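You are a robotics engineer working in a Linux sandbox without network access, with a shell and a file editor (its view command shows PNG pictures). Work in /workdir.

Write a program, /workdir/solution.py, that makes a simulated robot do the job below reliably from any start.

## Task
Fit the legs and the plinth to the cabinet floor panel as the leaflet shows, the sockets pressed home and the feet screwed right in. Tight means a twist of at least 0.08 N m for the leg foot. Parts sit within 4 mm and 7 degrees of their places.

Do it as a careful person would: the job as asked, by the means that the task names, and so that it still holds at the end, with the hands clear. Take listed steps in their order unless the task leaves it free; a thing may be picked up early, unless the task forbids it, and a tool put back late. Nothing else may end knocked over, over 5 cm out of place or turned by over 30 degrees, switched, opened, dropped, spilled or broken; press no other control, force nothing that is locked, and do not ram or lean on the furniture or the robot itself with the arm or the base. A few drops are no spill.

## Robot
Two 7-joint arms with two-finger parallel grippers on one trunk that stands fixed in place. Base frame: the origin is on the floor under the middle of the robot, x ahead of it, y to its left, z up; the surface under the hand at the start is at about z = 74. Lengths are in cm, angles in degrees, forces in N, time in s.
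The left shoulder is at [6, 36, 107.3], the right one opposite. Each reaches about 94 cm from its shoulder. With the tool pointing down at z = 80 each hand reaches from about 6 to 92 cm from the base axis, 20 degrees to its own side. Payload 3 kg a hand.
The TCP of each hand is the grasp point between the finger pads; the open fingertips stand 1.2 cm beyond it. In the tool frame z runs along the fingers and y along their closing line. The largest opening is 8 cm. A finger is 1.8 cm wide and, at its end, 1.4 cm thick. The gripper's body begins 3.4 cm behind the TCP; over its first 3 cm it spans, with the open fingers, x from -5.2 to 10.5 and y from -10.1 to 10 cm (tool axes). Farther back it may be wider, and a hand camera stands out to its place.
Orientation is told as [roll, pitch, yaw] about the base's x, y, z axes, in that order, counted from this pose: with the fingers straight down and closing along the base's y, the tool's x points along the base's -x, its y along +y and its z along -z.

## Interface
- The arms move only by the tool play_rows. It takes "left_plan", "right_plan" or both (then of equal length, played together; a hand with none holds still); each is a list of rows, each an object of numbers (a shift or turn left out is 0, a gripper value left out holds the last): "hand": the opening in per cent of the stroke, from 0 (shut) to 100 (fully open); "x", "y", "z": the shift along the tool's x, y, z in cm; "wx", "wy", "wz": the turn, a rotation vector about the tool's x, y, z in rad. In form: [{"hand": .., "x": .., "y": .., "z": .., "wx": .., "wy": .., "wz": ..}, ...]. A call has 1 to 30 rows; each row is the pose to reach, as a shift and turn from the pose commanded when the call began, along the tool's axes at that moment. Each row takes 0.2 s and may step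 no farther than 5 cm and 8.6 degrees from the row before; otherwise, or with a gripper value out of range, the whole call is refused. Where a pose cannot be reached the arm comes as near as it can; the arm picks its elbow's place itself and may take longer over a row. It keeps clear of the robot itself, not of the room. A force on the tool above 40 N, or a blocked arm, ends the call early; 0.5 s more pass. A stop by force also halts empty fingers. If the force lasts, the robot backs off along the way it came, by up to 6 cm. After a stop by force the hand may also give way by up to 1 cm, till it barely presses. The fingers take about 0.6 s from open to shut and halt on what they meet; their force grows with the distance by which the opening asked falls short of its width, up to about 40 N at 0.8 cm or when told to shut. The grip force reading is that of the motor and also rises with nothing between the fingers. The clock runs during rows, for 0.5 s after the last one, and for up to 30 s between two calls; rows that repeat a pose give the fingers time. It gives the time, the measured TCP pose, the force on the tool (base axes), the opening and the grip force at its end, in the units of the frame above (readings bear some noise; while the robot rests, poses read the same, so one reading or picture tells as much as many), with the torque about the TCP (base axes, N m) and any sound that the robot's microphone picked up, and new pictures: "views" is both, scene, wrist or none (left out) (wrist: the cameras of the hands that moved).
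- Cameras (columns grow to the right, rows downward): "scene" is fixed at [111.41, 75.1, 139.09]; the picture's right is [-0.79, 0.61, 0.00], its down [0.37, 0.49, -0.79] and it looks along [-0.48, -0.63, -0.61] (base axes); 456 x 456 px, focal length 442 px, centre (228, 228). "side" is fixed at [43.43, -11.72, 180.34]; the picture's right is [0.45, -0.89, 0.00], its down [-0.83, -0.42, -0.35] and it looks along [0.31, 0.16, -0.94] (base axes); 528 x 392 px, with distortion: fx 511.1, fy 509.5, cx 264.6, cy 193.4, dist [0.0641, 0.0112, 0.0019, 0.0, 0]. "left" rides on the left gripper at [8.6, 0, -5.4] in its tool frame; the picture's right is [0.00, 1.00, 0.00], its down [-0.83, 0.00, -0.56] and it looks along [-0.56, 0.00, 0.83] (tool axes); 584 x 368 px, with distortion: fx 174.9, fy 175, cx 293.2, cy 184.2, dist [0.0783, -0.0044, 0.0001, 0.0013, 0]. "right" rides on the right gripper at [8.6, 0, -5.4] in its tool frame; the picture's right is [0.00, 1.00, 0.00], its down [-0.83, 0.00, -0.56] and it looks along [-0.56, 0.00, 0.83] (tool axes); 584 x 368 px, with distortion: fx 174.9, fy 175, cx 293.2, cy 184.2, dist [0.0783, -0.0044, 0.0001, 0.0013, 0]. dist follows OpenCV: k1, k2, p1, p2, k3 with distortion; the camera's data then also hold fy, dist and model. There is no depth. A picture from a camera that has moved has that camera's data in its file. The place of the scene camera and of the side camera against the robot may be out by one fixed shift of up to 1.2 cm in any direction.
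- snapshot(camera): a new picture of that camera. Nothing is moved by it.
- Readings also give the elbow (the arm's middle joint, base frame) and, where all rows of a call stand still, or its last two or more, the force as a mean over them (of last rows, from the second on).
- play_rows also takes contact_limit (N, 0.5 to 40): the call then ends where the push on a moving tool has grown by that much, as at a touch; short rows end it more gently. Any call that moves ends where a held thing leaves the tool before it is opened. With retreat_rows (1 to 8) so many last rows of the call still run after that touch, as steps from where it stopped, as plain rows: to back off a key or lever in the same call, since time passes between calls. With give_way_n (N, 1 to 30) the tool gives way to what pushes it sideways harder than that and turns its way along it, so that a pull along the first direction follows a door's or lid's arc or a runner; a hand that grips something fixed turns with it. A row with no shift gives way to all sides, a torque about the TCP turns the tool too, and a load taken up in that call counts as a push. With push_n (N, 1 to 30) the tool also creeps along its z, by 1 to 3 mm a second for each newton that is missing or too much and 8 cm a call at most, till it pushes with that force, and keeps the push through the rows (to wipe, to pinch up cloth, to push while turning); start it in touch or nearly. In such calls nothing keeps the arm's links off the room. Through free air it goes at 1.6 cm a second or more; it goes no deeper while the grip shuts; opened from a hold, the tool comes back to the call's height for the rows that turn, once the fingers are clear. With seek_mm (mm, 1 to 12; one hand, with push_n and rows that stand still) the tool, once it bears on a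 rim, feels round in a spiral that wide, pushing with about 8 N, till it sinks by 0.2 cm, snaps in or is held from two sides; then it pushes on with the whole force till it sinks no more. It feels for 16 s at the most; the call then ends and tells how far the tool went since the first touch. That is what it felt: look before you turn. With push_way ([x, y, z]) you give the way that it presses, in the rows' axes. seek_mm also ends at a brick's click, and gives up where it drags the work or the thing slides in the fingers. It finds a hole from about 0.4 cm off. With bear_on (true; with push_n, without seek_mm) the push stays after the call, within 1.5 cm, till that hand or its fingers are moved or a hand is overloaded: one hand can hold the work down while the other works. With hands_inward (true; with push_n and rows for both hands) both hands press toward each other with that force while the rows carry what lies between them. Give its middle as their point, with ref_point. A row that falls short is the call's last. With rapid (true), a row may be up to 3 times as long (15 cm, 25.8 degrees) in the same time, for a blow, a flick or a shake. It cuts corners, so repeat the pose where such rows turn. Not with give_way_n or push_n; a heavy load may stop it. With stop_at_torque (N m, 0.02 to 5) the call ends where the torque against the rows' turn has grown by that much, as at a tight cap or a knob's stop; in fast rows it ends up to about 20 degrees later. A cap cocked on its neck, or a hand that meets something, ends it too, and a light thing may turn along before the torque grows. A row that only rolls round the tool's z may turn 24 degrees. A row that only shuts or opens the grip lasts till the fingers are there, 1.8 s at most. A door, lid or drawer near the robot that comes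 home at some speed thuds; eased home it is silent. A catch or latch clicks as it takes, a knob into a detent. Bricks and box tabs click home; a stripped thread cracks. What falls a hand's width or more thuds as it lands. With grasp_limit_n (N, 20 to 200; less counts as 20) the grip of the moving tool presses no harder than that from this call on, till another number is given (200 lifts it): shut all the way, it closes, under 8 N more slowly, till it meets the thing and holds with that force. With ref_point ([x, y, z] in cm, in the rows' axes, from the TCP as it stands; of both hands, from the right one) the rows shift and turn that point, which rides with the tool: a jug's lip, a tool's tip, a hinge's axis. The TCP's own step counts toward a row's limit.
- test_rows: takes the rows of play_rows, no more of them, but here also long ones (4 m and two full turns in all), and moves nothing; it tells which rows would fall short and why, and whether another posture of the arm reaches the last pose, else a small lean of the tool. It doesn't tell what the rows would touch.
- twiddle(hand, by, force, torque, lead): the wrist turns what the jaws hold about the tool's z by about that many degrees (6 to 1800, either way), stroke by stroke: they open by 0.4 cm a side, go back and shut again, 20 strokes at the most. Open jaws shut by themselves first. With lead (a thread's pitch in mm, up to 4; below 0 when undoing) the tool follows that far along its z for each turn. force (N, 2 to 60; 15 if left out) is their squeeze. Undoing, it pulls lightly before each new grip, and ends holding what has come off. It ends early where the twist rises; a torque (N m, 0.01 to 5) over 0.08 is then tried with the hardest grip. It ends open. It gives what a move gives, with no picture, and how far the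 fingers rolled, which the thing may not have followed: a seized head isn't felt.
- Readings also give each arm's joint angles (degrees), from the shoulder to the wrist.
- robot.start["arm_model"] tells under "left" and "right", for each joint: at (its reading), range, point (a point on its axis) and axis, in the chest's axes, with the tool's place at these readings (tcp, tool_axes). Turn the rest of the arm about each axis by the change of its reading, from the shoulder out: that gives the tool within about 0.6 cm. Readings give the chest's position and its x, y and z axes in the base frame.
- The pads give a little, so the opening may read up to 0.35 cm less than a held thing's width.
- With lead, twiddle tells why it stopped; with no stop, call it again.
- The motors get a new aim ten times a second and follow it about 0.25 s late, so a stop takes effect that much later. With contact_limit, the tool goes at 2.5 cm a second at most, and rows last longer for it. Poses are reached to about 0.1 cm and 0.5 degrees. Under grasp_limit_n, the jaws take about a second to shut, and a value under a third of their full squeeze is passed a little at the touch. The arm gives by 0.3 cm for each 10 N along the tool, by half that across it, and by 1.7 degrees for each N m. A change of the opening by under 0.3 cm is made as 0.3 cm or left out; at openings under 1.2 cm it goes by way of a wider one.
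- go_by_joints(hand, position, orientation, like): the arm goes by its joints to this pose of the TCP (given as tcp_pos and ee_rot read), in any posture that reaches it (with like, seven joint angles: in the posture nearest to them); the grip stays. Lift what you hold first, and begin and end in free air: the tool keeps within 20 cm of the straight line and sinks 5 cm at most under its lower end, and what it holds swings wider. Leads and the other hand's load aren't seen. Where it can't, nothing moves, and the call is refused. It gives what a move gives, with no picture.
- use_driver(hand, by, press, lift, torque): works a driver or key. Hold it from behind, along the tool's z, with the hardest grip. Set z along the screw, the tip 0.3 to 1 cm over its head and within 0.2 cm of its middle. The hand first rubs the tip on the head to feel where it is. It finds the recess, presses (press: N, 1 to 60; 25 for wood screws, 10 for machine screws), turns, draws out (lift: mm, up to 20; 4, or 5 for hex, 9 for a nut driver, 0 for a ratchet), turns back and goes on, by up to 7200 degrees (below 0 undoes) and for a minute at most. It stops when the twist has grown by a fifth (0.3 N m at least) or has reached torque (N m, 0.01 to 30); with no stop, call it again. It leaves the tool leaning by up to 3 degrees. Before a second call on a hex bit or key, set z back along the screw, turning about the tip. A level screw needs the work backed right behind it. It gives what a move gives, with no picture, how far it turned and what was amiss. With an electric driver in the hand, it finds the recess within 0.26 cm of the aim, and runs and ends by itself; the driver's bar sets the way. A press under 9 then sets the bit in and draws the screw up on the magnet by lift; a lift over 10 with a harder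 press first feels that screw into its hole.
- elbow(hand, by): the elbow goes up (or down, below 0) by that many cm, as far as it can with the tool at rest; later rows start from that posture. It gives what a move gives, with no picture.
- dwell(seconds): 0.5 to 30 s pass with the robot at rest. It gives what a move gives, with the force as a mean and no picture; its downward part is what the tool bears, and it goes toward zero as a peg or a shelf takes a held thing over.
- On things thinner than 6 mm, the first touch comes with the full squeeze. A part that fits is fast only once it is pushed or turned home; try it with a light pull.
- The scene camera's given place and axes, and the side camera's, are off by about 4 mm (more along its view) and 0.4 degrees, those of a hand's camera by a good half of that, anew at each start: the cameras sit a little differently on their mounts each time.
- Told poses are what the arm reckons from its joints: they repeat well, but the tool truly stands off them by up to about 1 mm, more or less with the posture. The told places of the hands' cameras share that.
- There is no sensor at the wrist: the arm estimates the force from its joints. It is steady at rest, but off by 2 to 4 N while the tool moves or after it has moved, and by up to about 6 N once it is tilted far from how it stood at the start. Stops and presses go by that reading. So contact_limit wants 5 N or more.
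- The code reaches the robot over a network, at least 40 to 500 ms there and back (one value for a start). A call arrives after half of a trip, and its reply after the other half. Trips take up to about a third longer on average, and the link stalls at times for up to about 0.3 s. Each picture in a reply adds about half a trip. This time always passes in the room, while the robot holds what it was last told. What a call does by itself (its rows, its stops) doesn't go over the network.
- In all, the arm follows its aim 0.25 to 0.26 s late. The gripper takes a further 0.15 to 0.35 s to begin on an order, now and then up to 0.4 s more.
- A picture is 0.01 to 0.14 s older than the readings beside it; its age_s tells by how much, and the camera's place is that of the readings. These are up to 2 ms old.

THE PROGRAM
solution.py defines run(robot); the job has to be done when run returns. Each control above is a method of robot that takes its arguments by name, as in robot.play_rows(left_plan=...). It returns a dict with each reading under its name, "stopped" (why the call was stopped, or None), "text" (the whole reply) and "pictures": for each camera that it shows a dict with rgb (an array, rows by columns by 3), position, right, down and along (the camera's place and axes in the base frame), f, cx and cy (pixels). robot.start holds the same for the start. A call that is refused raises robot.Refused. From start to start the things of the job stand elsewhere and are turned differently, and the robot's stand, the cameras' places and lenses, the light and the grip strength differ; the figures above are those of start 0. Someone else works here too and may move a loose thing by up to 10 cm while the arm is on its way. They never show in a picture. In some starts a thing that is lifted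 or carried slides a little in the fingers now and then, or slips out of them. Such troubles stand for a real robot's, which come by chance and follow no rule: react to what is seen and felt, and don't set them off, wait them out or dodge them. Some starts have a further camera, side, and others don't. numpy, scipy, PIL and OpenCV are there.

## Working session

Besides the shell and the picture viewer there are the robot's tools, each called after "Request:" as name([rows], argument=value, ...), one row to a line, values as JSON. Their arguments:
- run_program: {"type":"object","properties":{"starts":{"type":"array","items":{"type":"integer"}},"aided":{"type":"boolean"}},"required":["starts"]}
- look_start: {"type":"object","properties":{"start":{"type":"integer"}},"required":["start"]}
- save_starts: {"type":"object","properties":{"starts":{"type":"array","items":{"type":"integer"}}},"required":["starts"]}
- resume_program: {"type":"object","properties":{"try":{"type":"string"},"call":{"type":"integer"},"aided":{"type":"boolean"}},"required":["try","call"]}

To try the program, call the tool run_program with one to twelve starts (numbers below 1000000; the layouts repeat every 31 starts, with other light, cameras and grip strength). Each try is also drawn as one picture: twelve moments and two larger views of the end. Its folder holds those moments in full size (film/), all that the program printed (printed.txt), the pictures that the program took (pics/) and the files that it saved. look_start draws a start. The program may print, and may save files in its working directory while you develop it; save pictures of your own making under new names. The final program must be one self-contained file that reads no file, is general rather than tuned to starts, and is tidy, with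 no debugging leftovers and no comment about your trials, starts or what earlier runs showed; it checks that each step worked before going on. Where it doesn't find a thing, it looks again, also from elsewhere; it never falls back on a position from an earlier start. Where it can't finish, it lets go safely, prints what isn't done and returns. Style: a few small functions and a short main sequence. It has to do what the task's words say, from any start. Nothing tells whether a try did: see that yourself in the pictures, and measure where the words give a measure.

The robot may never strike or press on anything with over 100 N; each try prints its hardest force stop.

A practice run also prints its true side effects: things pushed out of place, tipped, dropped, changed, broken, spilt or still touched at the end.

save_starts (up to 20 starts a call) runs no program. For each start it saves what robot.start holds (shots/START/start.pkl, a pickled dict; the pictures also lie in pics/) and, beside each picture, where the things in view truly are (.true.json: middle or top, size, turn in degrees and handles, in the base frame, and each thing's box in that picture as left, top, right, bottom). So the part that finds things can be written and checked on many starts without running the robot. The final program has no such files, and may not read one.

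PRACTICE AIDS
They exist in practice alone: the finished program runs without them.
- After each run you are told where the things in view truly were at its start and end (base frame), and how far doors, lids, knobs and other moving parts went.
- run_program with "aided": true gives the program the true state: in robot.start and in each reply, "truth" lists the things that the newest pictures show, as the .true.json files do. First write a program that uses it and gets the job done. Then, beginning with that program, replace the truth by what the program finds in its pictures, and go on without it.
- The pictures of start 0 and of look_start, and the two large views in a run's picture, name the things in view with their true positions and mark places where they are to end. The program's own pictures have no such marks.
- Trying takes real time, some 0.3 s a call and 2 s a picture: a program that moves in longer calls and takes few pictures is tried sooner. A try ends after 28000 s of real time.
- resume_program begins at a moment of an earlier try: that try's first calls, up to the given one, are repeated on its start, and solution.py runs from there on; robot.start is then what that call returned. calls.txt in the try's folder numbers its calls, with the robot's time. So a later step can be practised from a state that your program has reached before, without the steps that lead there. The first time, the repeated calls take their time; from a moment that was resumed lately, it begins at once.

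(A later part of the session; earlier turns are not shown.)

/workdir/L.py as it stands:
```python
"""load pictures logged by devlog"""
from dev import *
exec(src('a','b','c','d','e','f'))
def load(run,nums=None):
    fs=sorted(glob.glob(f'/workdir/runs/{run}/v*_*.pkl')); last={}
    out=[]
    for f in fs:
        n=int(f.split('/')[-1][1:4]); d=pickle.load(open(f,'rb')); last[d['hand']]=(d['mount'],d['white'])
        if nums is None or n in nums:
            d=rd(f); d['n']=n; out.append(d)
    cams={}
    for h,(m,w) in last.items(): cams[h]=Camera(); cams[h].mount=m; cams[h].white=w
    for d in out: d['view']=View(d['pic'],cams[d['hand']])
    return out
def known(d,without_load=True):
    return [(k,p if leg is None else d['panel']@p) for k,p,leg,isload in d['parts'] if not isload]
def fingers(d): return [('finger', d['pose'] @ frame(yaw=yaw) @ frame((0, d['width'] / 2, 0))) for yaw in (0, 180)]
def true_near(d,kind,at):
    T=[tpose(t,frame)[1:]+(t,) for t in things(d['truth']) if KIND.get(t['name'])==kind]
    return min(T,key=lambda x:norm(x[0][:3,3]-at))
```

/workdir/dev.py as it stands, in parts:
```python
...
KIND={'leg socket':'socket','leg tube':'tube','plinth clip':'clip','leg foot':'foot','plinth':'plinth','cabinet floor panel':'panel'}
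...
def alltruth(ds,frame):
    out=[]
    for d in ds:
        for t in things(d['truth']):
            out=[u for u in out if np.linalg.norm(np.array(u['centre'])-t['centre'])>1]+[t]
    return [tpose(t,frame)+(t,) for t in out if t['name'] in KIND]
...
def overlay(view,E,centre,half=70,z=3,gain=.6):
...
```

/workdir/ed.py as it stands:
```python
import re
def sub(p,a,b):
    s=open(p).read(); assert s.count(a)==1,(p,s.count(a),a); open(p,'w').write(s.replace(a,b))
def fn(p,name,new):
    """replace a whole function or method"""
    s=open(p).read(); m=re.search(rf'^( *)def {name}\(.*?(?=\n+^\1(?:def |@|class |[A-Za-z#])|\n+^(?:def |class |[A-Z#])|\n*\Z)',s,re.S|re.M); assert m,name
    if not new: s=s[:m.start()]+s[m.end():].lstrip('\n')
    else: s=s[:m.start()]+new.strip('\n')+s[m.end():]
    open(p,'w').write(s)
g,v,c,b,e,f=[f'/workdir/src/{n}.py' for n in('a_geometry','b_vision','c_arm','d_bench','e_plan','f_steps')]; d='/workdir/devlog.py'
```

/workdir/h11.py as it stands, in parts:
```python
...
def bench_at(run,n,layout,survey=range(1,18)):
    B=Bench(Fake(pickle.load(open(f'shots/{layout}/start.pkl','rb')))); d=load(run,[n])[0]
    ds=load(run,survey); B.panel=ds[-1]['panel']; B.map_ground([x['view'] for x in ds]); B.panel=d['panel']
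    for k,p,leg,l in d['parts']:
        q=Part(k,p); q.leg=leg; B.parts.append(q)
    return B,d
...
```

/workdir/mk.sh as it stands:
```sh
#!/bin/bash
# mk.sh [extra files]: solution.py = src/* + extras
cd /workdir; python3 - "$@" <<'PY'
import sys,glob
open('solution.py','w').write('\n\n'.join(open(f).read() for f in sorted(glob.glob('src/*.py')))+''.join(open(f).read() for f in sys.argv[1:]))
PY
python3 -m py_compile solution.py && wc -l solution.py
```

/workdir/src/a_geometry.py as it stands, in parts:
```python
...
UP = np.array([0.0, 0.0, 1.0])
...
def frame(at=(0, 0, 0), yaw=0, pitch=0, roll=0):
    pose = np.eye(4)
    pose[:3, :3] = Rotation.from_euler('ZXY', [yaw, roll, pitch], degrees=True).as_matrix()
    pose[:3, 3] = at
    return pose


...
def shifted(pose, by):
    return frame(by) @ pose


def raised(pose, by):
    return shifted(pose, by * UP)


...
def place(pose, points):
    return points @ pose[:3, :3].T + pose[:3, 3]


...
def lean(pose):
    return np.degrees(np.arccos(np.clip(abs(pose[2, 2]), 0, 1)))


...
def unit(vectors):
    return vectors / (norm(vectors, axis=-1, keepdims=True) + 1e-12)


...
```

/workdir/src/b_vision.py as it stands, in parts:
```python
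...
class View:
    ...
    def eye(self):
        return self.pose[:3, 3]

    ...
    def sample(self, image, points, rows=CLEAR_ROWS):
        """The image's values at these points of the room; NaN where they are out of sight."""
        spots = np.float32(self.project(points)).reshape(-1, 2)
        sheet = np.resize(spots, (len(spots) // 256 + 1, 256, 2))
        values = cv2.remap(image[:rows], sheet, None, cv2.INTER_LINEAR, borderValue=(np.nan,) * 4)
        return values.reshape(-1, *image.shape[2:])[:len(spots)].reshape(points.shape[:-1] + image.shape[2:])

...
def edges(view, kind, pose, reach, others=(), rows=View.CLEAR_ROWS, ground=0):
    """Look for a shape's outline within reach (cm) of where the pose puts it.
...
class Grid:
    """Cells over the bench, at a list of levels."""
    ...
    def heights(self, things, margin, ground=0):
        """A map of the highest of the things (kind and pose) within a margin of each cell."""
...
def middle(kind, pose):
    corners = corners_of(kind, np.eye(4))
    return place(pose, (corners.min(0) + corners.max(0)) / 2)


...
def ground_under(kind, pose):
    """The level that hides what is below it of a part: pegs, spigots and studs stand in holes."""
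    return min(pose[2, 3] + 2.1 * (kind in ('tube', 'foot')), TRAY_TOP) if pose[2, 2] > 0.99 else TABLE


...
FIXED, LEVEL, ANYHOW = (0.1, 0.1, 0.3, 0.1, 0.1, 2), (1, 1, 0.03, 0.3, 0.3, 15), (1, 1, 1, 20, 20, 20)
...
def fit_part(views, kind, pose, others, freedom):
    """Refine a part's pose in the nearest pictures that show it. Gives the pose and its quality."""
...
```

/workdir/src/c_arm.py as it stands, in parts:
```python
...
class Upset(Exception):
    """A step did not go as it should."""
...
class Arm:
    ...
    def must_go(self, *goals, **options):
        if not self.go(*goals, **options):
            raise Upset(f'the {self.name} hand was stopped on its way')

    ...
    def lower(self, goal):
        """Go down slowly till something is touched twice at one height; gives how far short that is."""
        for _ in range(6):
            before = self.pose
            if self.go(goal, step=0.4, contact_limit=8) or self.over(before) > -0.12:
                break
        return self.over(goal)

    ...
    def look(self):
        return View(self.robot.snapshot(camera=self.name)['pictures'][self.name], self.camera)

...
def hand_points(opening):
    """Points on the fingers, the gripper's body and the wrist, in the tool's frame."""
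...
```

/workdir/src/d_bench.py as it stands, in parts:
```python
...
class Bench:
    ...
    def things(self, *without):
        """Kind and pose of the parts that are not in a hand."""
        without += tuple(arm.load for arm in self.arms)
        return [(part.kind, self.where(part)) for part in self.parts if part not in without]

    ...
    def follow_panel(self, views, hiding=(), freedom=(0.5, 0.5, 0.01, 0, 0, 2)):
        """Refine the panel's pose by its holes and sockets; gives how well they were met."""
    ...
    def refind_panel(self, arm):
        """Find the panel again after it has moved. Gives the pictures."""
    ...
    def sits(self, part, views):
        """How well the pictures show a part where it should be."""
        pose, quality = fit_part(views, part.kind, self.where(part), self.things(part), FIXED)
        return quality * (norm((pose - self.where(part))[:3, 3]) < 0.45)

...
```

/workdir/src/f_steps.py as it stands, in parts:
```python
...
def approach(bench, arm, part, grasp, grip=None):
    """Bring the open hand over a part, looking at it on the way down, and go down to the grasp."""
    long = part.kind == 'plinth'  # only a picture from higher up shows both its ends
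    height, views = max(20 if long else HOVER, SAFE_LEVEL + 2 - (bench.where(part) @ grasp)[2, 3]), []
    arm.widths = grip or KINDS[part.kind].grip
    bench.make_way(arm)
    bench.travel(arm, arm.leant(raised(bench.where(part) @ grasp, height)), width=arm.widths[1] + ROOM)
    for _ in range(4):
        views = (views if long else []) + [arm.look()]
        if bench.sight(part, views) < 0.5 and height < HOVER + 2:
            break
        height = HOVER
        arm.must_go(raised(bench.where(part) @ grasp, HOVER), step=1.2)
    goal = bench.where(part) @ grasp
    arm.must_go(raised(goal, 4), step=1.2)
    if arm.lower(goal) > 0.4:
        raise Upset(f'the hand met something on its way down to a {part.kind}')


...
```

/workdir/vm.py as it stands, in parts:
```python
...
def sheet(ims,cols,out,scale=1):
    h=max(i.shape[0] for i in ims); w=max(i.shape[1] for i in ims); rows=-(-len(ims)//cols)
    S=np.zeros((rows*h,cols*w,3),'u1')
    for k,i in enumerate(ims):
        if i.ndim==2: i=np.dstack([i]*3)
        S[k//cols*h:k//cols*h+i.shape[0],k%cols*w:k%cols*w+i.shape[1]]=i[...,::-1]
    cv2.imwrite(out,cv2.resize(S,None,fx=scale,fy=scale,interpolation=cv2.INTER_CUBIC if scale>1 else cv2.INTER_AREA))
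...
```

Request:
run_program(starts=[311,314,316,321,325,322], aided=true)

```text
start 311: the program ran to its end; ended at 1595 s after 580 calls; force stops 0; side effects: none; picture: runs/027_start311/film.png
truly, at the start (base frame, cm): cabinet floor panel middle [74.0, 13.0, 74.9], turned -90.0 degrees; leg tube middle [84.7, -4.6, 80.2], turned -88.0 degrees; leg tube middle [84.9, -10.6, 80.2], turned -88.0 degrees; leg tube middle [85.0, -16.6, 80.2], turned -88.0 degrees; leg tube middle [85.2, -22.6, 80.2], turned -88.0 degrees; plinth clip middle [81.1, 42.3, 77.1], turned -96.0 degrees; plinth clip middle [80.1, 33.4, 77.1], turned -96.0 degrees; plinth middle [74.5, 50.1, 83.6], turned -6.0 degrees; leg socket middle [64.3, 44.1, 77.1], turned -96.0 degrees; leg foot middle [66.3, -9.1, 76.1], turned -88.0 degrees; leg socket middle [63.4, 35.1, 77.1], turned -96.0 degrees; leg foot middle [66.6, -19.1, 76.1], turned -88.0 degrees; leg socket middle [72.3, 43.2, 77.1], turned -96.0 degrees; leg foot middle [75.3, -8.9, 76.1], turned -88.0 degrees; leg socket middle [71.3, 34.3, 77.1], turned -96.0 degrees; leg foot middle [65.9, -29.0, 75.8], turned -109.0 degrees
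truly, at the end (base frame, cm): cabinet floor panel middle [68.9, 13.5, 74.9], turned -89.0 degrees; leg tube middle [59.3, 4.6, 82.0], turned -92.0 degrees; leg tube middle [59.1, 22.2, 82.0], turned -91.0 degrees; leg tube middle [76.5, 4.8, 82.0], turned -91.0 degrees; leg tube middle [76.3, 22.4, 82.0], turned -92.0 degrees; plinth clip middle [77.3, 4.9, 79.1], turned -90.0 degrees; plinth clip middle [77.1, 22.4, 79.1], turned -89.0 degrees; plinth middle [80.7, 13.6, 83.0], turned -89.0 degrees; leg socket middle [59.3, 4.6, 76.6], turned 91.0 degrees; leg foot middle [76.3, 22.4, 87.4], turned -63.0 degrees; leg socket middle [59.1, 22.2, 76.6], turned -89.0 degrees; leg foot middle [76.5, 4.8, 87.4], turned -76.0 degrees; leg socket middle [76.3, 22.4, 76.5], turned 91.0 degrees; leg foot middle [59.1, 22.1, 87.4], turned -91.0 degrees; leg socket middle [76.5, 4.8, 76.5], turned 91.0 degrees; leg foot middle [59.3, 4.6, 87.4], turned 171.0 degrees
Trouble: the left hand was stopped on its way.
Trouble: a socket is not where it was.
Trouble: the jaws did not close on a clip as they should.
The legs and the plinth are fitted.

start 314: the program ran to its end; ended at 1419 s after 519 calls; force stops 0; side effects: none; picture: runs/027_start314/film.png
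truly, at the start (base frame, cm): cabinet floor panel middle [71.7, 7.1, 74.9], turned -89.0 degrees; leg tube middle [83.0, -11.5, 80.2], turned -90.0 degrees; leg tube middle [83.0, -17.5, 80.2], turned -90.0 degrees; leg tube middle [83.0, -23.5, 80.2], turned -90.0 degrees; leg tube middle [83.0, -29.5, 80.2], turned -90.0 degrees; plinth clip middle [79.6, 39.4, 77.1], turned -83.0 degrees; plinth clip middle [80.7, 30.4, 77.1], turned -83.0 degrees; plinth middle [71.5, 45.6, 83.6], turned 7.0 degrees; leg socket middle [62.9, 37.4, 77.1], turned -83.0 degrees; leg foot middle [56.3, -11.8, 75.8], turned -126.0 degrees; leg socket middle [63.9, 28.5, 77.1], turned -83.0 degrees; leg foot middle [64.5, -25.5, 76.1], turned -90.0 degrees; leg socket middle [70.8, 38.3, 77.1], turned -83.0 degrees; leg foot middle [73.5, -15.5, 76.1], turned -90.0 degrees; leg socket middle [71.9, 29.4, 77.1], turned -83.0 degrees; leg foot middle [72.9, -34.5, 75.8], turned -170.0 degrees
truly, at the end (base frame, cm): cabinet floor panel middle [65.9, 7.8, 74.9], turned -88.0 degrees; leg tube middle [56.4, -1.4, 82.0], turned -90.0 degrees; leg tube middle [55.8, 16.2, 82.0], turned -90.0 degrees; leg tube middle [73.6, -0.7, 82.0], turned -90.0 degrees; leg tube middle [73.0, 16.8, 82.0], turned -150.0 degrees; plinth clip middle [73.8, 16.8, 79.1], turned -88.0 degrees; plinth clip middle [74.5, -0.7, 79.1], turned -88.0 degrees; plinth middle [77.6, 8.1, 83.0], turned -88.0 degrees; leg socket middle [73.7, -0.7, 76.5], turned 92.0 degrees; leg foot middle [56.4, -1.4, 87.4], turned 80.0 degrees; leg socket middle [56.5, -1.4, 76.6], turned -88.0 degrees; leg foot middle [73.0, 16.8, 87.4], turned -74.0 degrees; leg socket middle [73.0, 16.8, 76.6], turned 92.0 degrees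; leg foot middle [73.6, -0.7, 87.4], turned -75.0 degrees; leg socket middle [55.8, 16.2, 76.6], turned -88.0 degrees; leg foot middle [55.8, 16.2, 87.4], turned -123.0 degrees
Trouble: the left hand was stopped on its way.
Trouble: a foot is not where it was.
The legs and the plinth are fitted.

start 316: the program ran to its end; ended at 1411 s after 481 calls; force stops 0; side effects: none; picture: runs/027_start316/film.png
truly, at the start (base frame, cm): cabinet floor panel middle [74.1, 9.7, 74.9], turned -85.0 degrees; leg tube middle [84.7, -13.8, 80.2], turned -102.0 degrees; leg tube middle [88.4, -32.8, 79.8], turned -127.0 degrees; leg tube middle [82.2, -25.5, 80.2], turned -102.0 degrees; leg tube middle [80.9, -31.4, 80.2], turned -102.0 degrees; plinth clip middle [81.8, 41.0, 77.1], turned -91.0 degrees; plinth clip middle [81.7, 32.0, 77.1], turned -91.0 degrees; plinth middle [74.6, 48.2, 83.6], turned -1.0 degrees; leg socket middle [65.0, 41.3, 77.1], turned -91.0 degrees; leg foot middle [65.7, -13.8, 76.1], turned -102.0 degrees; leg socket middle [64.8, 32.3, 77.1], turned -91.0 degrees; leg foot middle [75.9, -35.0, 75.8], turned 70.0 degrees; leg socket middle [73.0, 41.2, 77.1], turned -91.0 degrees; leg foot middle [74.5, -15.7, 76.1], turned -102.0 degrees; leg socket middle [72.8, 32.2, 77.1], turned -91.0 degrees; leg foot middle [66.3, -33.9, 75.7], turned 137.0 degrees
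truly, at the end (base frame, cm): cabinet floor panel middle [68.6, 10.4, 74.9], turned -85.0 degrees; leg tube middle [59.7, 0.7, 82.0], turned -87.0 degrees; leg tube middle [58.1, 18.2, 82.0], turned -87.0 degrees; leg tube middle [76.8, 2.3, 82.0], turned -85.0 degrees; leg tube middle [75.2, 19.8, 82.0], turned -87.0 degrees; plinth clip middle [76.0, 19.9, 79.1], turned -85.0 degrees; plinth clip middle [77.6, 2.4, 79.1], turned -85.0 degrees; plinth middle [80.3, 11.4, 83.1], turned -85.0 degrees; leg socket middle [75.2, 19.8, 76.5], turned 95.0 degrees; leg foot middle [75.2, 19.8, 87.4], turned -84.0 degrees; leg socket middle [59.8, 0.7, 76.6], turned -85.0 degrees; leg foot middle [59.7, 0.7, 87.4], turned -13.0 degrees; leg socket middle [76.9, 2.3, 76.6], turned 95.0 degrees; leg foot middle [76.8, 2.3, 87.4], turned -84.0 degrees; leg socket middle [58.1, 18.2, 76.6], turned -85.0 degrees; leg foot middle [58.1, 18.2, 87.4], turned 111.0 degrees
The legs and the plinth are fitted.

start 321: the program ran to its end; ended at 1157 s after 426 calls; force stops 0; side effects: none; picture: runs/027_start321/film.png
truly, at the start (base frame, cm): cabinet floor panel middle [73.4, 7.1, 74.9], turned -89.0 degrees; leg tube middle [84.7, -12.8, 80.2], turned -90.0 degrees; leg tube middle [84.7, -18.8, 80.2], turned -90.0 degrees; leg tube middle [84.6, -24.8, 80.2], turned -90.0 degrees; leg tube middle [84.6, -30.8, 80.2], turned -90.0 degrees; plinth clip middle [81.3, 38.8, 77.1], turned -90.0 degrees; plinth clip middle [81.2, 29.8, 77.1], turned -90.0 degrees; plinth middle [73.9, 46.0, 83.6], turned 0.0 degrees; leg socket middle [64.4, 38.9, 77.1], turned -90.0 degrees; leg foot middle [66.2, -16.6, 76.1], turned -90.0 degrees; leg socket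 middle [64.4, 29.9, 77.1], turned -90.0 degrees; leg foot middle [74.3, -34.6, 75.8], turned 35.0 degrees; leg socket middle [72.4, 38.9, 77.1], turned -90.0 degrees; leg foot middle [75.2, -16.7, 76.1], turned -90.0 degrees; leg socket middle [72.4, 29.9, 77.1], turned -90.0 degrees; leg foot middle [75.1, -26.7, 76.1], turned -90.0 degrees
truly, at the end (base frame, cm): cabinet floor panel middle [68.0, 8.1, 74.9], turned -88.0 degrees; leg tube middle [58.5, -0.9, 82.0], turned -91.0 degrees; leg tube middle [58.0, 16.7, 82.0], turned -91.0 degrees; leg tube middle [75.7, -0.4, 82.0], turned -91.0 degrees; leg tube middle [75.2, 17.2, 82.0], turned -148.0 degrees; plinth clip middle [76.0, 17.2, 79.1], turned -88.0 degrees; plinth clip middle [76.5, -0.4, 79.1], turned -88.0 degrees; plinth middle [79.7, 8.5, 83.0], turned -88.0 degrees; leg socket middle [75.2, 17.2, 76.5], turned 92.0 degrees; leg foot middle [75.2, 17.2, 87.4], turned -61.0 degrees; leg socket middle [58.5, -0.9, 76.6], turned -88.0 degrees; leg foot middle [58.5, -0.9, 87.4], turned 139.0 degrees; leg socket middle [75.7, -0.5, 76.6], turned 92.0 degrees; leg foot middle [75.7, -0.4, 87.4], turned -78.0 degrees; leg socket middle [58.0, 16.7, 76.6], turned -88.0 degrees; leg foot middle [58.0, 16.7, 87.4], turned -76.0 degrees
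The legs and the plinth are fitted.

start 325: the program ran to its end; ended at 1169 s after 419 calls; force stops 0; side effects: none; picture: runs/027_start325/film.png
truly, at the start (base frame, cm): cabinet floor panel middle [74.0, 8.0, 74.9], turned -90.0 degrees; leg tube middle [83.0, -11.5, 80.2], turned -90.0 degrees; leg tube middle [83.0, -17.5, 80.2], turned -90.0 degrees; leg tube middle [83.0, -23.5, 80.2], turned -90.0 degrees; leg tube middle [83.0, -29.5, 80.2], turned -90.0 degrees; plinth clip middle [80.6, 38.0, 77.1], turned -88.0 degrees; plinth clip middle [80.9, 29.0, 77.1], turned -88.0 degrees; plinth middle [73.0, 44.9, 83.6], turned 2.0 degrees; leg socket middle [63.7, 37.5, 77.1], turned -88.0 degrees; leg foot middle [64.5, -15.5, 76.1], turned -90.0 degrees; leg socket middle [64.0, 28.5, 77.1], turned -88.0 degrees; leg foot middle [69.3, -34.1, 75.8], turned 131.0 degrees; leg socket middle [71.7, 37.8, 77.1], turned -88.0 degrees; leg foot middle [73.5, -15.5, 76.1], turned -90.0 degrees; leg socket middle [72.0, 28.8, 77.1], turned -88.0 degrees; leg foot middle [73.5, -25.5, 76.1], turned -90.0 degrees
truly, at the end (base frame, cm): cabinet floor panel middle [67.8, 8.4, 74.9], turned -89.0 degrees; leg tube middle [58.3, -0.6, 82.0], turned -91.0 degrees; leg tube middle [58.0, 17.0, 82.0], turned -90.0 degrees; leg tube middle [75.5, -0.3, 82.0], turned -91.0 degrees; leg tube middle [75.1, 17.3, 82.0], turned -151.0 degrees; plinth clip middle [76.0, 17.3, 79.1], turned -89.0 degrees; plinth clip middle [76.3, -0.3, 79.1], turned -90.0 degrees; plinth middle [79.6, 8.6, 83.0], turned -89.0 degrees; leg socket middle [75.2, 17.3, 76.5], turned 91.0 degrees; leg foot middle [75.1, 17.3, 87.4], turned -59.0 degrees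; leg socket middle [58.3, -0.6, 76.6], turned -89.0 degrees; leg foot middle [58.2, -0.6, 87.4], turned 60.0 degrees; leg socket middle [75.5, -0.3, 76.6], turned 91.0 degrees; leg foot middle [75.5, -0.3, 87.4], turned -78.0 degrees; leg socket middle [58.0, 17.0, 76.5], turned -89.0 degrees; leg foot middle [58.0, 17.0, 87.4], turned -60.0 degrees
The legs and the plinth are fitted.

start 322: the program ran to its end; ended at 1585 s after 607 calls; force stops 0; side effects: none; picture: runs/027_start322/film.png
truly, at the start (base frame, cm): cabinet floor panel middle [71.2, 7.4, 74.9], turned -94.0 degrees; leg tube middle [82.4, -11.9, 80.2], turned -90.0 degrees; leg tube middle [82.4, -17.9, 80.2], turned -90.0 degrees; leg tube middle [82.4, -23.9, 80.2], turned -90.0 degrees; leg tube middle [82.4, -29.9, 80.2], turned -90.0 degrees; plinth clip middle [76.4, 38.0, 77.1], turned -92.0 degrees; plinth clip middle [76.1, 29.0, 77.1], turned -92.0 degrees; plinth middle [69.3, 45.3, 83.6], turned -2.0 degrees; leg socket middle [59.5, 38.5, 77.1], turned -92.0 degrees; leg foot middle [63.9, -15.9, 76.1], turned -90.0 degrees; leg socket middle [59.3, 29.5, 77.1], turned -92.0 degrees; leg foot middle [64.6, -35.2, 75.8], turned -85.0 degrees; leg socket middle [67.5, 38.3, 77.1], turned -92.0 degrees; leg foot middle [72.9, -15.9, 76.1], turned -90.0 degrees; leg socket middle [67.3, 29.3, 77.1], turned -92.0 degrees; leg foot middle [72.9, -25.9, 76.1], turned -90.0 degrees
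truly, at the end (base frame, cm): cabinet floor panel middle [66.0, 8.0, 74.9], turned -101.0 degrees; leg tube middle [54.8, 1.2, 82.0], turned -102.0 degrees; leg tube middle [71.7, -2.0, 82.0], turned -103.0 degrees; leg tube middle [58.2, 18.5, 82.0], turned -43.0 degrees; leg tube middle [75.0, 15.2, 82.0], turned -101.0 degrees; plinth clip middle [72.5, -2.2, 79.1], turned -103.0 degrees; plinth clip middle [75.8, 15.0, 79.1], turned -101.0 degrees; plinth middle [77.5, 5.6, 83.0], turned -101.0 degrees; leg socket middle [71.7, -2.1, 76.6], turned -101.0 degrees; leg foot middle [75.0, 15.2, 87.4], turned -85.0 degrees; leg socket middle [54.8, 1.2, 76.6], turned -101.0 degrees; leg foot middle [54.7, 1.2, 87.4], turned -169.0 degrees; leg socket middle [75.1, 15.2, 76.6], turned 79.0 degrees; leg foot middle [71.7, -1.9, 87.4], turned -87.0 degrees; leg socket middle [58.2, 18.5, 76.5], turned -101.0 degrees; leg foot middle [58.2, 18.5, 87.4], turned -69.0 degrees
Trouble: the left hand was stopped on its way.
Trouble: a socket lay badly and had to be turned over.
Trouble: the hand met something on its way down to a foot.
Trouble: the panel is not where it was.
The legs and the plinth are fitted.
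```

```bash
cd /workdir; for s in 311 314 322; do echo == $s; grep -B3 -A1 UPSET runs/027_start$s/log.txt | sed -E 's/ +/ /g; s/ <- assemble.*//' | cut -c1-230; done
```

```text
== 311
116s #53 sight v19 moved 0.06 err[ 0.06 -0.12 0.05] yaw-0.3 lean0.0/0
122s #56 grip {} [71.37, 34.25, 78.32] F [0.2, 0.1, 1.3] w 3.6 
125s #58 go {} [64.25, 21.64, 84.88] F [-0.9, 0.9, 1.3] w 2.59 row 5 (left hand): the held thing left the 
125s #58 UPSET the left hand was stopped on its way must_go <- travel
126s #59 grip {} [64.26, 21.65, 84.85] F [-0.4, 0.8, 3.3] w 4.03 
--
388s #177 inspect True socket 0 socket[76.5 22.2 76.6]y91t0
388s #177 next_move socket [65.48 27.07 75.97] -> leg 1 left tilt 12 cost 4.2
396s #180 sight v50 moved 0.28 err[0.62 0.08 0.22] yaw42.6 lean33.9/36
398s #182 UPSET a socket is not where it was sight
400s #183 grip {} [64.83, 27.94, 83.88] F [-1.5, 0.6, 1.4] w 6.95 
--
780s #377 sight v98 moved 0.05 err[-1.11 0.78 0.01] yaw117.0 lean0.0/0
782s #379 sight v99 moved 0.03 err[-1.1 0.76 0.01] yaw116.0 lean0.0/0
788s #382 grip {} [79.02, 34.18, 77.88] F [-0.7, -0.1, 2.4] w 4.0 
788s #382 UPSET the jaws did not close on a clip as they should pick <- fit_parts
789s #383 grip {} [79.02, 34.18, 77.88] F [-0.5, -0.2, 2.3] w 5.4 
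== 314
179s #91 sight v27 moved 0.02 err[ 0.12 -0.05 0.04] yaw-0.8 lean0.0/0
185s #94 grip {} [64.01, 28.44, 78.35] F [-0.9, 0.3, 0.3] w 3.59 
188s #96 go {} [61.84, 18.27, 84.49] F [-0.3, 0.8, 1.7] w 0.0 row 4 (left hand): the held thing left the 
188s #96 UPSET the left hand was stopped on its way must_go <- travel
189s #97 grip {} [61.86, 18.3, 84.48] F [-0.8, 0.4, 1.1] w 1.41 
--
698s #372 inspect True foot 1 tube[73.7 -0.7 82. ]y-88t0 clip[74.5 -0.7 79.1]y-88t0 socket[73.7 -0.7 76.6]y92t0 foot[73.7 -0.7 89. ]y-73t0
698s #372 next_move foot [ 72.79 -34.43 74. ] -> leg 2 right tilt 14 cost 1.2
702s #375 sight v94 moved 0.06 err[-0.05 0.06 -0.05] yaw-0.0 lean0.0/2
704s #377 UPSET a foot is not where it was sight
706s #378 grip {} [72.83, -34.52, 83.6] F [-1.8, 0.0, -0.4] w 8.0 
== 322
224s #127 sight v35 moved 0.01 err[ 0.02 -0.02 0.05] yaw0.2 lean0.0/0
229s #130 grip {} [59.51, 38.47, 78.27] F [-0.7, 1.8, 0.6] w 4.14 
238s #133 go {} [73.88, -1.45, 84.78] F [-0.6, 0.9, -0.8] w 0.0 row 7 (left hand): the held thing left the 
238s #133 UPSET the left hand was stopped on its way must_go <- travel
239s #134 grip {} [73.86, -1.47, 84.78] F [-0.7, 0.8, -0.9] w 1.41 
--
386s #185 go {'contact_limit': 8} [65.76, 7.82, 77.93] F [-0.4, 1.0, -0.3] w 5.55 row 2 (left hand): dF; the commanded pose 
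388s #186 grip {} [65.76, 7.82, 77.93] F [-0.5, 1.0, -0.2] w 6.96 
389s #187 put_back panel[66.7 7.8 74.9]y-92t0 socket[64.9 7.9 77.6]y93t31
389s #187 UPSET a socket lay badly and had to be turned over fit_parts
391s #188 grip {} [65.69, 7.79, 82.95] F [-0.6, 0.9, -1.2] w 7.96 
--
842s #448 sight v113 moved 0.10 err[-0.02 -0.06 0.09] yaw-0.0 lean55.0/54
846s #450 go {'contact_limit': 8} [63.44, -36.41, 77.68] F [1.0, -0.5, 3.5] w 6.62 row 11 (right hand): dF; the commanded pos 
847s #451 go {'contact_limit': 8} [63.46, -36.41, 77.67] F [0.7, -0.5, 3.2] w 6.62 row 2 (right hand): dF; the commanded pose 
847s #451 UPSET the hand met something on its way down to a foot approach <- pick <- fit_parts
848s #452 grip {} [63.47, -36.19, 78.01] F [-2.9, 3.3, 11.9] w 7.92 
--
1095s #519 inspect True foot 0 tube[74.6 16. 82. ]y-99t0 clip[75.4 15.9 79.1]y-97t0 foot[74.6 16. 87.4]y-82t0 socket[74.6 15.9 76.6]y81t0
1099s #520 travel left [ 56. 69. 104.] [-20.2, 10.9, -14.2, 109.4, 3.5, 60.3, -36.2]
1104s #523 follow_panel v136 q0.34 err[ 0.62 -0.67 0. ] yaw5.3 lean0.0/0
1104s #523 UPSET the panel is not where it was sight
1108s #524 travel right [ 56. -53. 104.] [-38.7, -1.6, 19.7, 125.3, 0.9, 56.3, -19.3]
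```

```bash
cd /workdir; s() { sed -E 's/ +/ /g; s/ <- assemble.*//; s/\[ /[/g' | cut -c1-${1:-200}; }; echo 311; grep -E "search|sits" runs/027_start311/log.txt | grep -v "q0.[6-9]\|q1" | sed -E 's/ (tube|foot|plinth)\[[^]]*\](L[0-9]+)?//g' | s; echo 322; awk '/#448 sight/,/#523 UPSET/' runs/027_start322/log.txt | grep -v "travel\|search" | s 190
```

```text
311
86s #45 search v17 missing 0 socket[71.3 34.2 77.1] socket[63.4 35. 77.1] socket[64.3 44. 77.1] socket[72.3 43.1 77.2] clip[81.1 42.2 77.1] clip[79.4 34.2 77.1]
223s #97 search v33 missing 0 socket[63.4 35. 77.1] socket[64.3 44. 77.1] socket[72.3 43.1 77.2] clip[81.1 42.2 77.1] clip[79.4 34.2 77.1] socket[65.3 27.4 76.6]L34
498s #221 search v65 missing 0 clip[81.1 42.2 77.1] clip[79.4 34.2 77.1] socket[64.6 27.1 76.6]L35
842s #409 sits v109 clip 1 q0.57 err[-0.07 -0.21 -0. ] yaw-1.1 lean0.0/0
885s #424 search v113 missing 0 clip[79.9 34. 77.1]
1040s #514 sits v133 foot 3 q0.48 err[0.05 -0.01 -0. ] yaw0.0 lean0.0/0
322
842s #448 sight v113 moved 0.10 err[-0.02 -0.06 0.09] yaw-0.0 lean55.0/54
846s #450 go {'contact_limit': 8} [63.44, -36.41, 77.68] F [1.0, -0.5, 3.5] w 6.62 row 11 (right hand): dF; the commanded pos 
847s #451 go {'contact_limit': 8} [63.46, -36.41, 77.67] F [0.7, -0.5, 3.2] w 6.62 row 2 (right hand): dF; the commanded pose 
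847s #451 UPSET the hand met something on its way down to a foot approach <- pick <- fit_parts
848s #452 grip {} [63.47, -36.19, 78.01] F [-2.9, 3.3, 11.9] w 7.92 
860s #459 follow_panel v115 q0.92 err[0.03 -0.12 -0. ] yaw0.2 lean0.0/0
860s #459 refind_panel err[0.03 -0.12 -0. ] yaw0.2 lean0.0/0
894s #478 sits v123 foot 0 q0.95 err[-0.06 0.01 -0. ] yaw-0.0 lean0.0/0
894s #478 sits v123 foot 2 q0.83 err[-0.04 -0.06 -0. ] yaw-0.0 lean0.0/0
894s #478 sits v123 foot 1 q0.58 err[-0.11 -0.27 -0. ] yaw-0.0 lean0.0/1
894s #478 sits v123 socket 3 q0.90 err[0.01 -0.04 -0.05] yaw0.2 lean0.0/0
894s #478 sits v123 tube 3 q0.85 err[0.01 -0.04 -0. ] yaw0.2 lean0.0/0
894s #478 sits v123 socket 2 q0.84 err[-0.03 -0.08 -0.08] yaw0.2 lean0.0/0
894s #478 sits v123 clip 0 q0.62 err[0. -0.04 -0. ] yaw0.2 lean0.0/0
894s #478 sits v123 tube 1 q0.89 err[-0.11 -0.17 -0. ] yaw0.2 lean0.0/1
894s #478 sits v123 tube 0 q0.94 err[-0.06 0.01 -0. ] yaw0.2 lean0.0/0
894s #478 sits v123 socket 0 q0.98 err[-0.06 -0.09 -0.05] yaw0.2 lean0.0/0
894s #478 sits v123 clip 1 q0.60 err[-0.05 -0.11 -0. ] yaw0.2 lean0.0/1
894s #478 sits v123 tube 2 q0.71 err[-0.04 -0.06 -0. ] yaw0.2 lean0.0/0
894s #478 sits v123 socket 1 q0.93 err[-0.01 -0.07 -0.05] yaw0.2 lean0.0/1
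924s #487 next_move foot [66. -33.83 74.88] -> leg 3 right tilt 28 cost 4.0
938s #489 sight v128 moved 0.44 err[-0.06 -0.18 0.48] yaw0.0 lean55.0/55
941s #491 sight v129 moved 0.30 err[-0.09 -0.17 0.18] yaw0.0 lean55.0/55
946s #494 grip {} [65.04, -36.92, 77.01] F [0.9, -1.7, 3.1] w 5.25 
952s #497 check_load v130 foot q0.71 w5.25 err[0.08 -0.08 -0.16] yaw-0.0 lean0.1/1
952s #497 follow_panel v130 q0.82 err[0.09 -0.05 -0. ] yaw0.1 lean0.0/0
956s #500 sink h11.26 off[0.04 0.03]
958s #502 grip {} [56.44, -0.65, 91.21] F [0.3, -1.2, 0.7] w 6.66 
960s #504 follow_panel v131 q0.92 err[0.11 0.02 -0. ] yaw0.3 lean0.0/0
960s #504 sits v131 foot 3 q0.48 err[-0. -0. -0.] yaw-0.0 lean0.0/0
966s #508 follow_panel v133 q0.90 err[0.07 0.08 0. ] yaw0.3 lean0.0/0
966s #508 refind_panel err[0.07 0.08 0. ] yaw0.3 lean0.0/0
966s #508 sits v133 foot 3 q0.80 err[-0.04 0.05 0. ] yaw0.0 lean0.0/0
966s #508 inspect True foot 3 
975s #512 follow_panel v134 q0.91 err[0.02 -0.07 0. ] yaw0.3 lean0.0/0
975s #512 sight v134 moved 0.04 err[-0.06 -0.02 -0.03] yaw0.0 lean0.0/0
1043s #515 go {'by': 900, 'force': 15, 'lead': 4, 'torque': 0.2} [74.41, 16.09, 89.35] F [-0.2, 1.2, -0.5] w 6.73 {'fingers rolled': 900.0, 'strokes': 7}
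1092s #516 go {'by': 900, 'force': 15, 'lead': 4, 'torque': 0.2} [74.48, 16.25, 88.87] F [-0.2, 0.5, 0.1] w 6.7 the twist at the wrist rose to the torque {'fingers rolled': 556.0, 'strokes':
1094s #517 grip {} [74.48, 16.25, 88.87] F [-0.2, 0.5, 0.1] w 7.99 
1095s #519 follow_panel v135 q0.39 err[0.62 -0.67 0. ] yaw5.3 lean0.0/0
1095s #519 sits v135 foot 0 q0.68 err[-0.17 0.06 0. ] yaw-0.0 lean0.0/0
1095s #519 inspect True foot 0 tube[74.6 16. 82. ]y-99t0 clip[75.4 15.9 79.1]y-97t0 foot[74.6 16. 87.4]y-82t0 socket[74.6 15.9 76.6]y81t0
1104s #523 follow_panel v136 q0.34 err[0.62 -0.67 0. ] yaw5.3 lean0.0/0
1104s #523 UPSET the panel is not where it was sight
```

```bash
cd /workdir; cat > h18.py <<'E'
from L import *
ims=[]
for run,n,at in (('027_start311',18,(79.4,34.2,77)),('022_start1018',17,(77.3,40.2,77))):
    ds=load(run,range(1,18)); views=[d['view'] for d in ds]; T=alltruth(ds,frame)
    P=min((t[1] for t in T if t[0]=='clip'),key=lambda p:norm(p[:3,3]-at)); oth=[t[:2] for t in T if t[1] is not P and t[0]!='panel']
    print(run,[(y,round(fit_part(views,'clip',P@frame(yaw=y),oth,LEVEL)[1],2)) for y in range(0,360,30)])
    vs=sorted(views,key=lambda v:(np.isnan(v.sample(v.light,P[:3,3])),norm(v.eye-P[:3,3])))[:4]
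    ims+=[overlay(v,[],P[:3,3],half=40,z=4) for v in vs]
    if n==18:
        for d in load(run,[98,99]):
            print([(y,round(fit_part([d['view']],'clip',P@frame(yaw=y),oth,LEVEL)[1],2)) for y in range(0,360,30)])
sheet(ims,4,'o.png',1)
E
python3 h18.py | sed 's/np.float64//g'
```

```text
027_start311 [(0, np.float32(0.79)), (30, np.float32(0.65)), (60, np.float32(0.64)), (90, np.float32(0.65)), (120, np.float32(0.59)), (150, np.float32(0.59)), (180, np.float32(0.57)), (210, np.float32(0.56)), (240, np.float32(0.58)), (270, np.float32(0.58)), (300, np.float32(0.55)), (330, np.float32(0.68))]
[(0, np.float32(0.89)), (30, np.float32(0.76)), (60, np.float32(0.67)), (90, np.float32(0.64)), (120, np.float32(0.67)), (150, np.float32(0.69)), (180, np.float32(0.66)), (210, np.float32(0.66)), (240, np.float32(0.67)), (270, np.float32(0.66)), (300, np.float32(0.67)), (330, np.float32(0.79))]
[(0, np.float32(0.87)), (30, np.float32(0.81)), (60, np.float32(0.75)), (90, np.float32(0.62)), (120, np.float32(0.62)), (150, np.float32(0.63)), (180, np.float32(0.62)), (210, np.float32(0.62)), (240, np.float32(0.62)), (270, np.float32(0.62)), (300, np.float32(0.62)), (330, np.float32(0.73))]
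022_start1018 [(0, np.float32(0.71)), (30, np.float32(0.63)), (60, np.float32(0.57)), (90, np.float32(0.56)), (120, np.float32(0.55)), (150, np.float32(0.53)), (180, np.float32(0.56)), (210, np.float32(0.55)), (240, np.float32(0.52)), (270, np.float32(0.53)), (300, np.float32(0.52)), (330, np.float32(0.58))]
```

View /workdir/o.png

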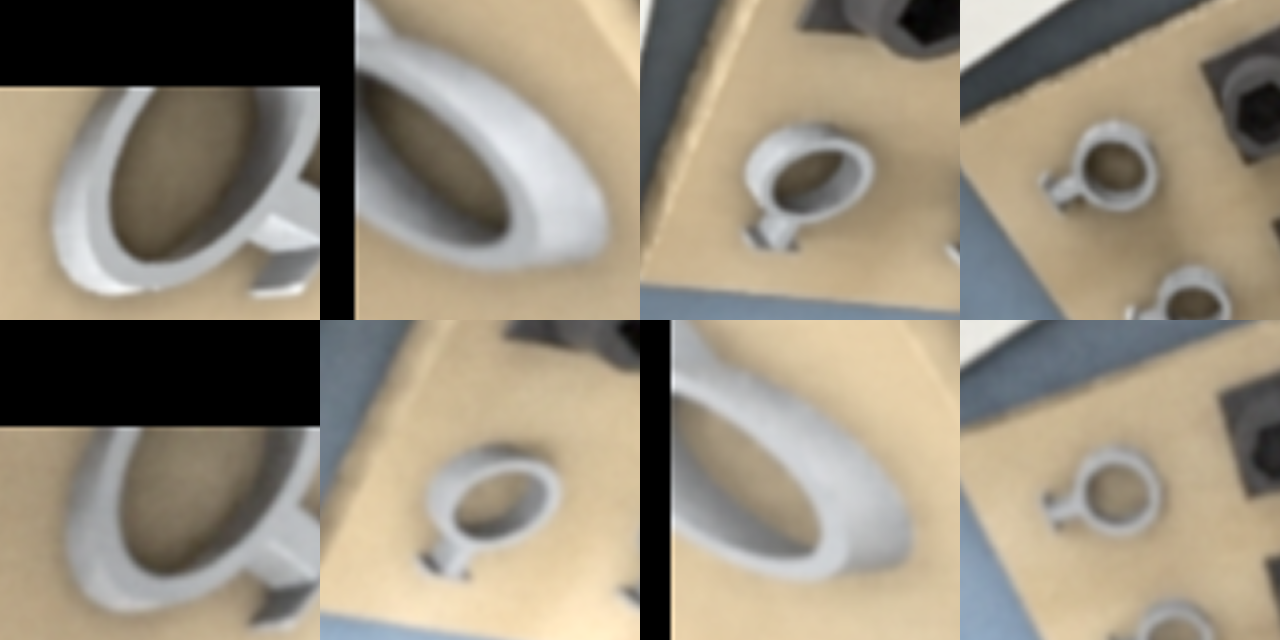

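```bash
cd /workdir; python3 - <<'E'
from ed import *
fn(v,'best_fit','''
def best_fit(views, kind, pose, others, freedom):
    """Fit a part and, while the fit is not good, try again with it turned or shifted."""
    yaws = {'socket': (13, -13, 26, -26, 60, -60), 'clip': range(15, 360, 15), 'plinth': ()}.get(kind, (13, -13))
    steps = [(0, 1.5, 0), (0, -1.5, 0)] if kind == 'plinth' else np.kron(np.eye(3)[:2], [[0.4], [-0.4]])
    best = fit_part(views, kind, pose, others, freedom)
    for changes in ([frame(yaw=yaw) for yaw in yaws], [frame(step) for step in steps]):
        for start in [best[0] @ change for change in changes]:
            if 0.2 < best[1] < 0.85:
                other = fit_part(views, kind, start, others, freedom)
                best = other if other[1] > best[1] + 0.02 else best
    return best
''')
fn(b,'inspect','''
    def inspect(self, arm, part):
        """See whether a part sits in its place on the panel, if need be from several sides."""
        view = arm.look()
        if self.follow_panel([view]) > 0.45 and self.sits(part, [view]) > 0.5:
            return True
        return self.sits(part, self.refind_panel(arm)) > 0.45
''')
E
cat > h19.py <<'E'
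from L import *
ims=[]
for run,ns in (('027_start314',(94,95)),('027_start322',(112,113,128,129))):
    for d in load(run,ns):
        v=d['view']; P=[p for k,p,leg,l in d['parts'] if k=='foot' and leg is None]; p=min(P,key=lambda p:norm(p[:3,3]-d['pose'][:3,3]))
        oth=[q for q in known(d) if q[1] is not p]; pp,q=best_fit([v],'foot',p,oth,(1,1,.02,.1,.1,8)); print(run,d['n'],round(q,2),d['pose'][:3,3],[(t['centre'],t['yaw'],t['tilt']) for t in things(d['truth']) if KIND.get(t['name'])=='foot' and t['centre'][2]<80])
        ims.append(overlay(v,[edges(v,'foot',pp,.2,oth,ground=ground_under('foot',pp))],middle('foot',pp),half=66,z=3))
sheet(ims,3,'o.png',1)
E
python3 h19.py; grep -h "follow_panel" runs/027_start3*/log.txt | awk '{print $5}' | sort | uniq -c | head -12 | tr '\n' ' '; grep -A8 "#446 \|#445 " runs/027_start322/log.txt | head -4 | cut -c1-150
```

```text
027_start314 94 1.0 [ 72.75 -34.49  92.96] [([56.3, -11.8, 75.8], -126.0, 55), ([72.9, -34.5, 75.8], -170.0, 2)]
027_start314 95 0.11 [ 72.84 -34.51  83.61] [([56.3, -11.8, 75.8], -126.0, 55), ([69.0, -37.7, 75.7], -168.0, 0)]
027_start322 112 0.87 [ 63.45 -36.22  92.98] [([64.6, -35.2, 75.8], -85.0, 54)]
027_start322 113 0.89 [ 63.55 -36.51  83.  ] [([64.6, -35.2, 75.8], -85.0, 54)]
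027_start322 128 0.83 [ 65.15 -36.64  93.01] [([65.6, -35.2, 75.8], -125.0, 55)]
027_start322 129 0.88 [ 65.08 -36.94  83.34] [([65.6, -35.2, 75.8], -125.0, 55)]
      3 q0.00       1 q0.04       1 q0.28       1 q0.34       1 q0.39       1 q0.71       1 q0.72       1 q0.76       1 q0.77       1 q0.79       2 q0.80       5 q0.81 840s #446 sight v112 moved 0.13 err[ 0.07 -0.12  0.09] yaw-0.0 lean55.0/54
842s #448 sight v113 moved 0.10 err[-0.02 -0.06  0.09] yaw-0.0 lean55.0/54
846s #450     go {'contact_limit': 8} [63.44, -36.41, 77.68] F [1.0, -0.5, 3.5] w 6.62 row 11 (right hand): dF; the commanded pos 
847s #451     go {'contact_limit': 8} [63.46, -36.41, 77.67] F [0.7, -0.5, 3.2] w 6.62 row 2 (right hand): dF; the commanded pose 
```

View /workdir/o.png

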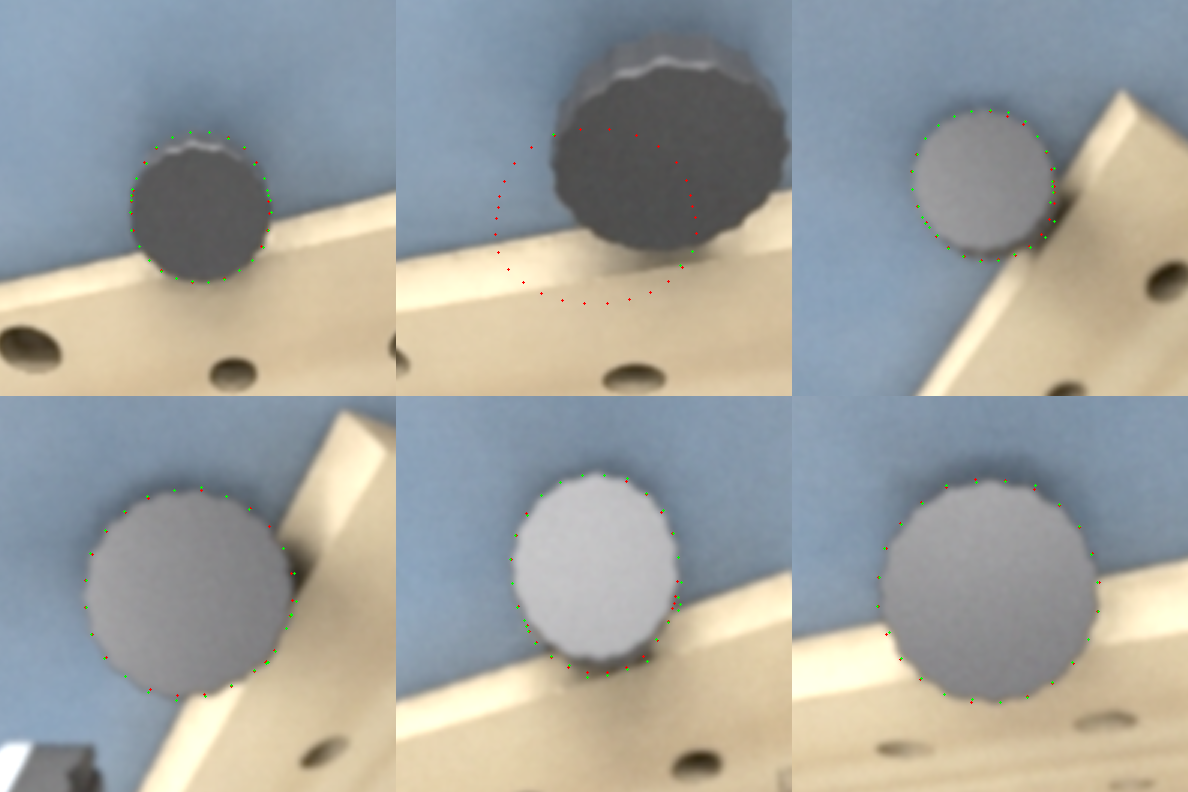

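```bash
cd /workdir; cat > h20.py <<'E'
from h11 import *
B,d=bench_at('027_start322',113,12); H=B.heights(0); im=cv2.cvtColor(np.clip((H-73)*40,0,255).astype('u1'),cv2.COLOR_GRAY2RGB); im=cv2.resize(im,None,fx=6,fy=6,interpolation=0)
pose=d['pose'].copy(); pose[:3,3]=63.44,-36.41,77.0
pts=place(pose,hand_points(6.7)[:72]); print(pts[np.argsort(pts[:,2])[:8]], lean(pose))
for p in pts:
    if p[2]<76.5: cv2.circle(im,tuple(((p[1::-1]-Grid.LOW[::-1])/.3*6+3).astype(int)),2,(255,0,0),-1)
cv2.imwrite('o.png',im[250:750,150:750,::-1])
E
python3 h20.py
```

```text
[[ 64.66 -40.12  73.9 ]
 [ 65.47 -39.77  74.07]
 [ 64.36 -39.55  74.18]
 [ 66.28 -39.42  74.24]
 [ 65.17 -39.2   74.34]
 [ 64.06 -38.98  74.45]
 [ 65.98 -38.85  74.51]
 [ 64.87 -38.63  74.61]] 25.474950686554347
```

View /workdir/o.png

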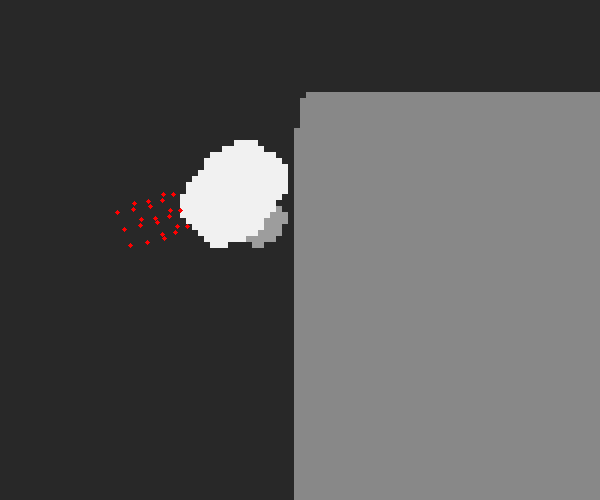

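```bash
cd /workdir; python3 - <<'E'
from ed import *
sub(f,'''    arm.must_go(raised(goal, 4), step=1.2)
    if arm.lower(goal) > 0.4:''','''    arm.must_go(shifted(goal, 4 * unit(UP - goal[2, 1] * goal[:3, 1])), step=1.2)  # square to the closing line
    if arm.lower(goal) > 0.6:''')
sub(c,'''            raise Upset(f'the {self.name} hand was stopped on its way')''','''            raise Upset(f'the {self.name} hand did not get there: {self.reply["stopped"] or "out of reach"}')''')
E
grep -h "held thing" runs/02[47]_*/log.txt | wc -l; grep -n "stopped" runs/027_start311/calls.txt | head -3 | cut -c1-300; ./mk.sh devlog.py
```

```text
5
1445 solution.py
```

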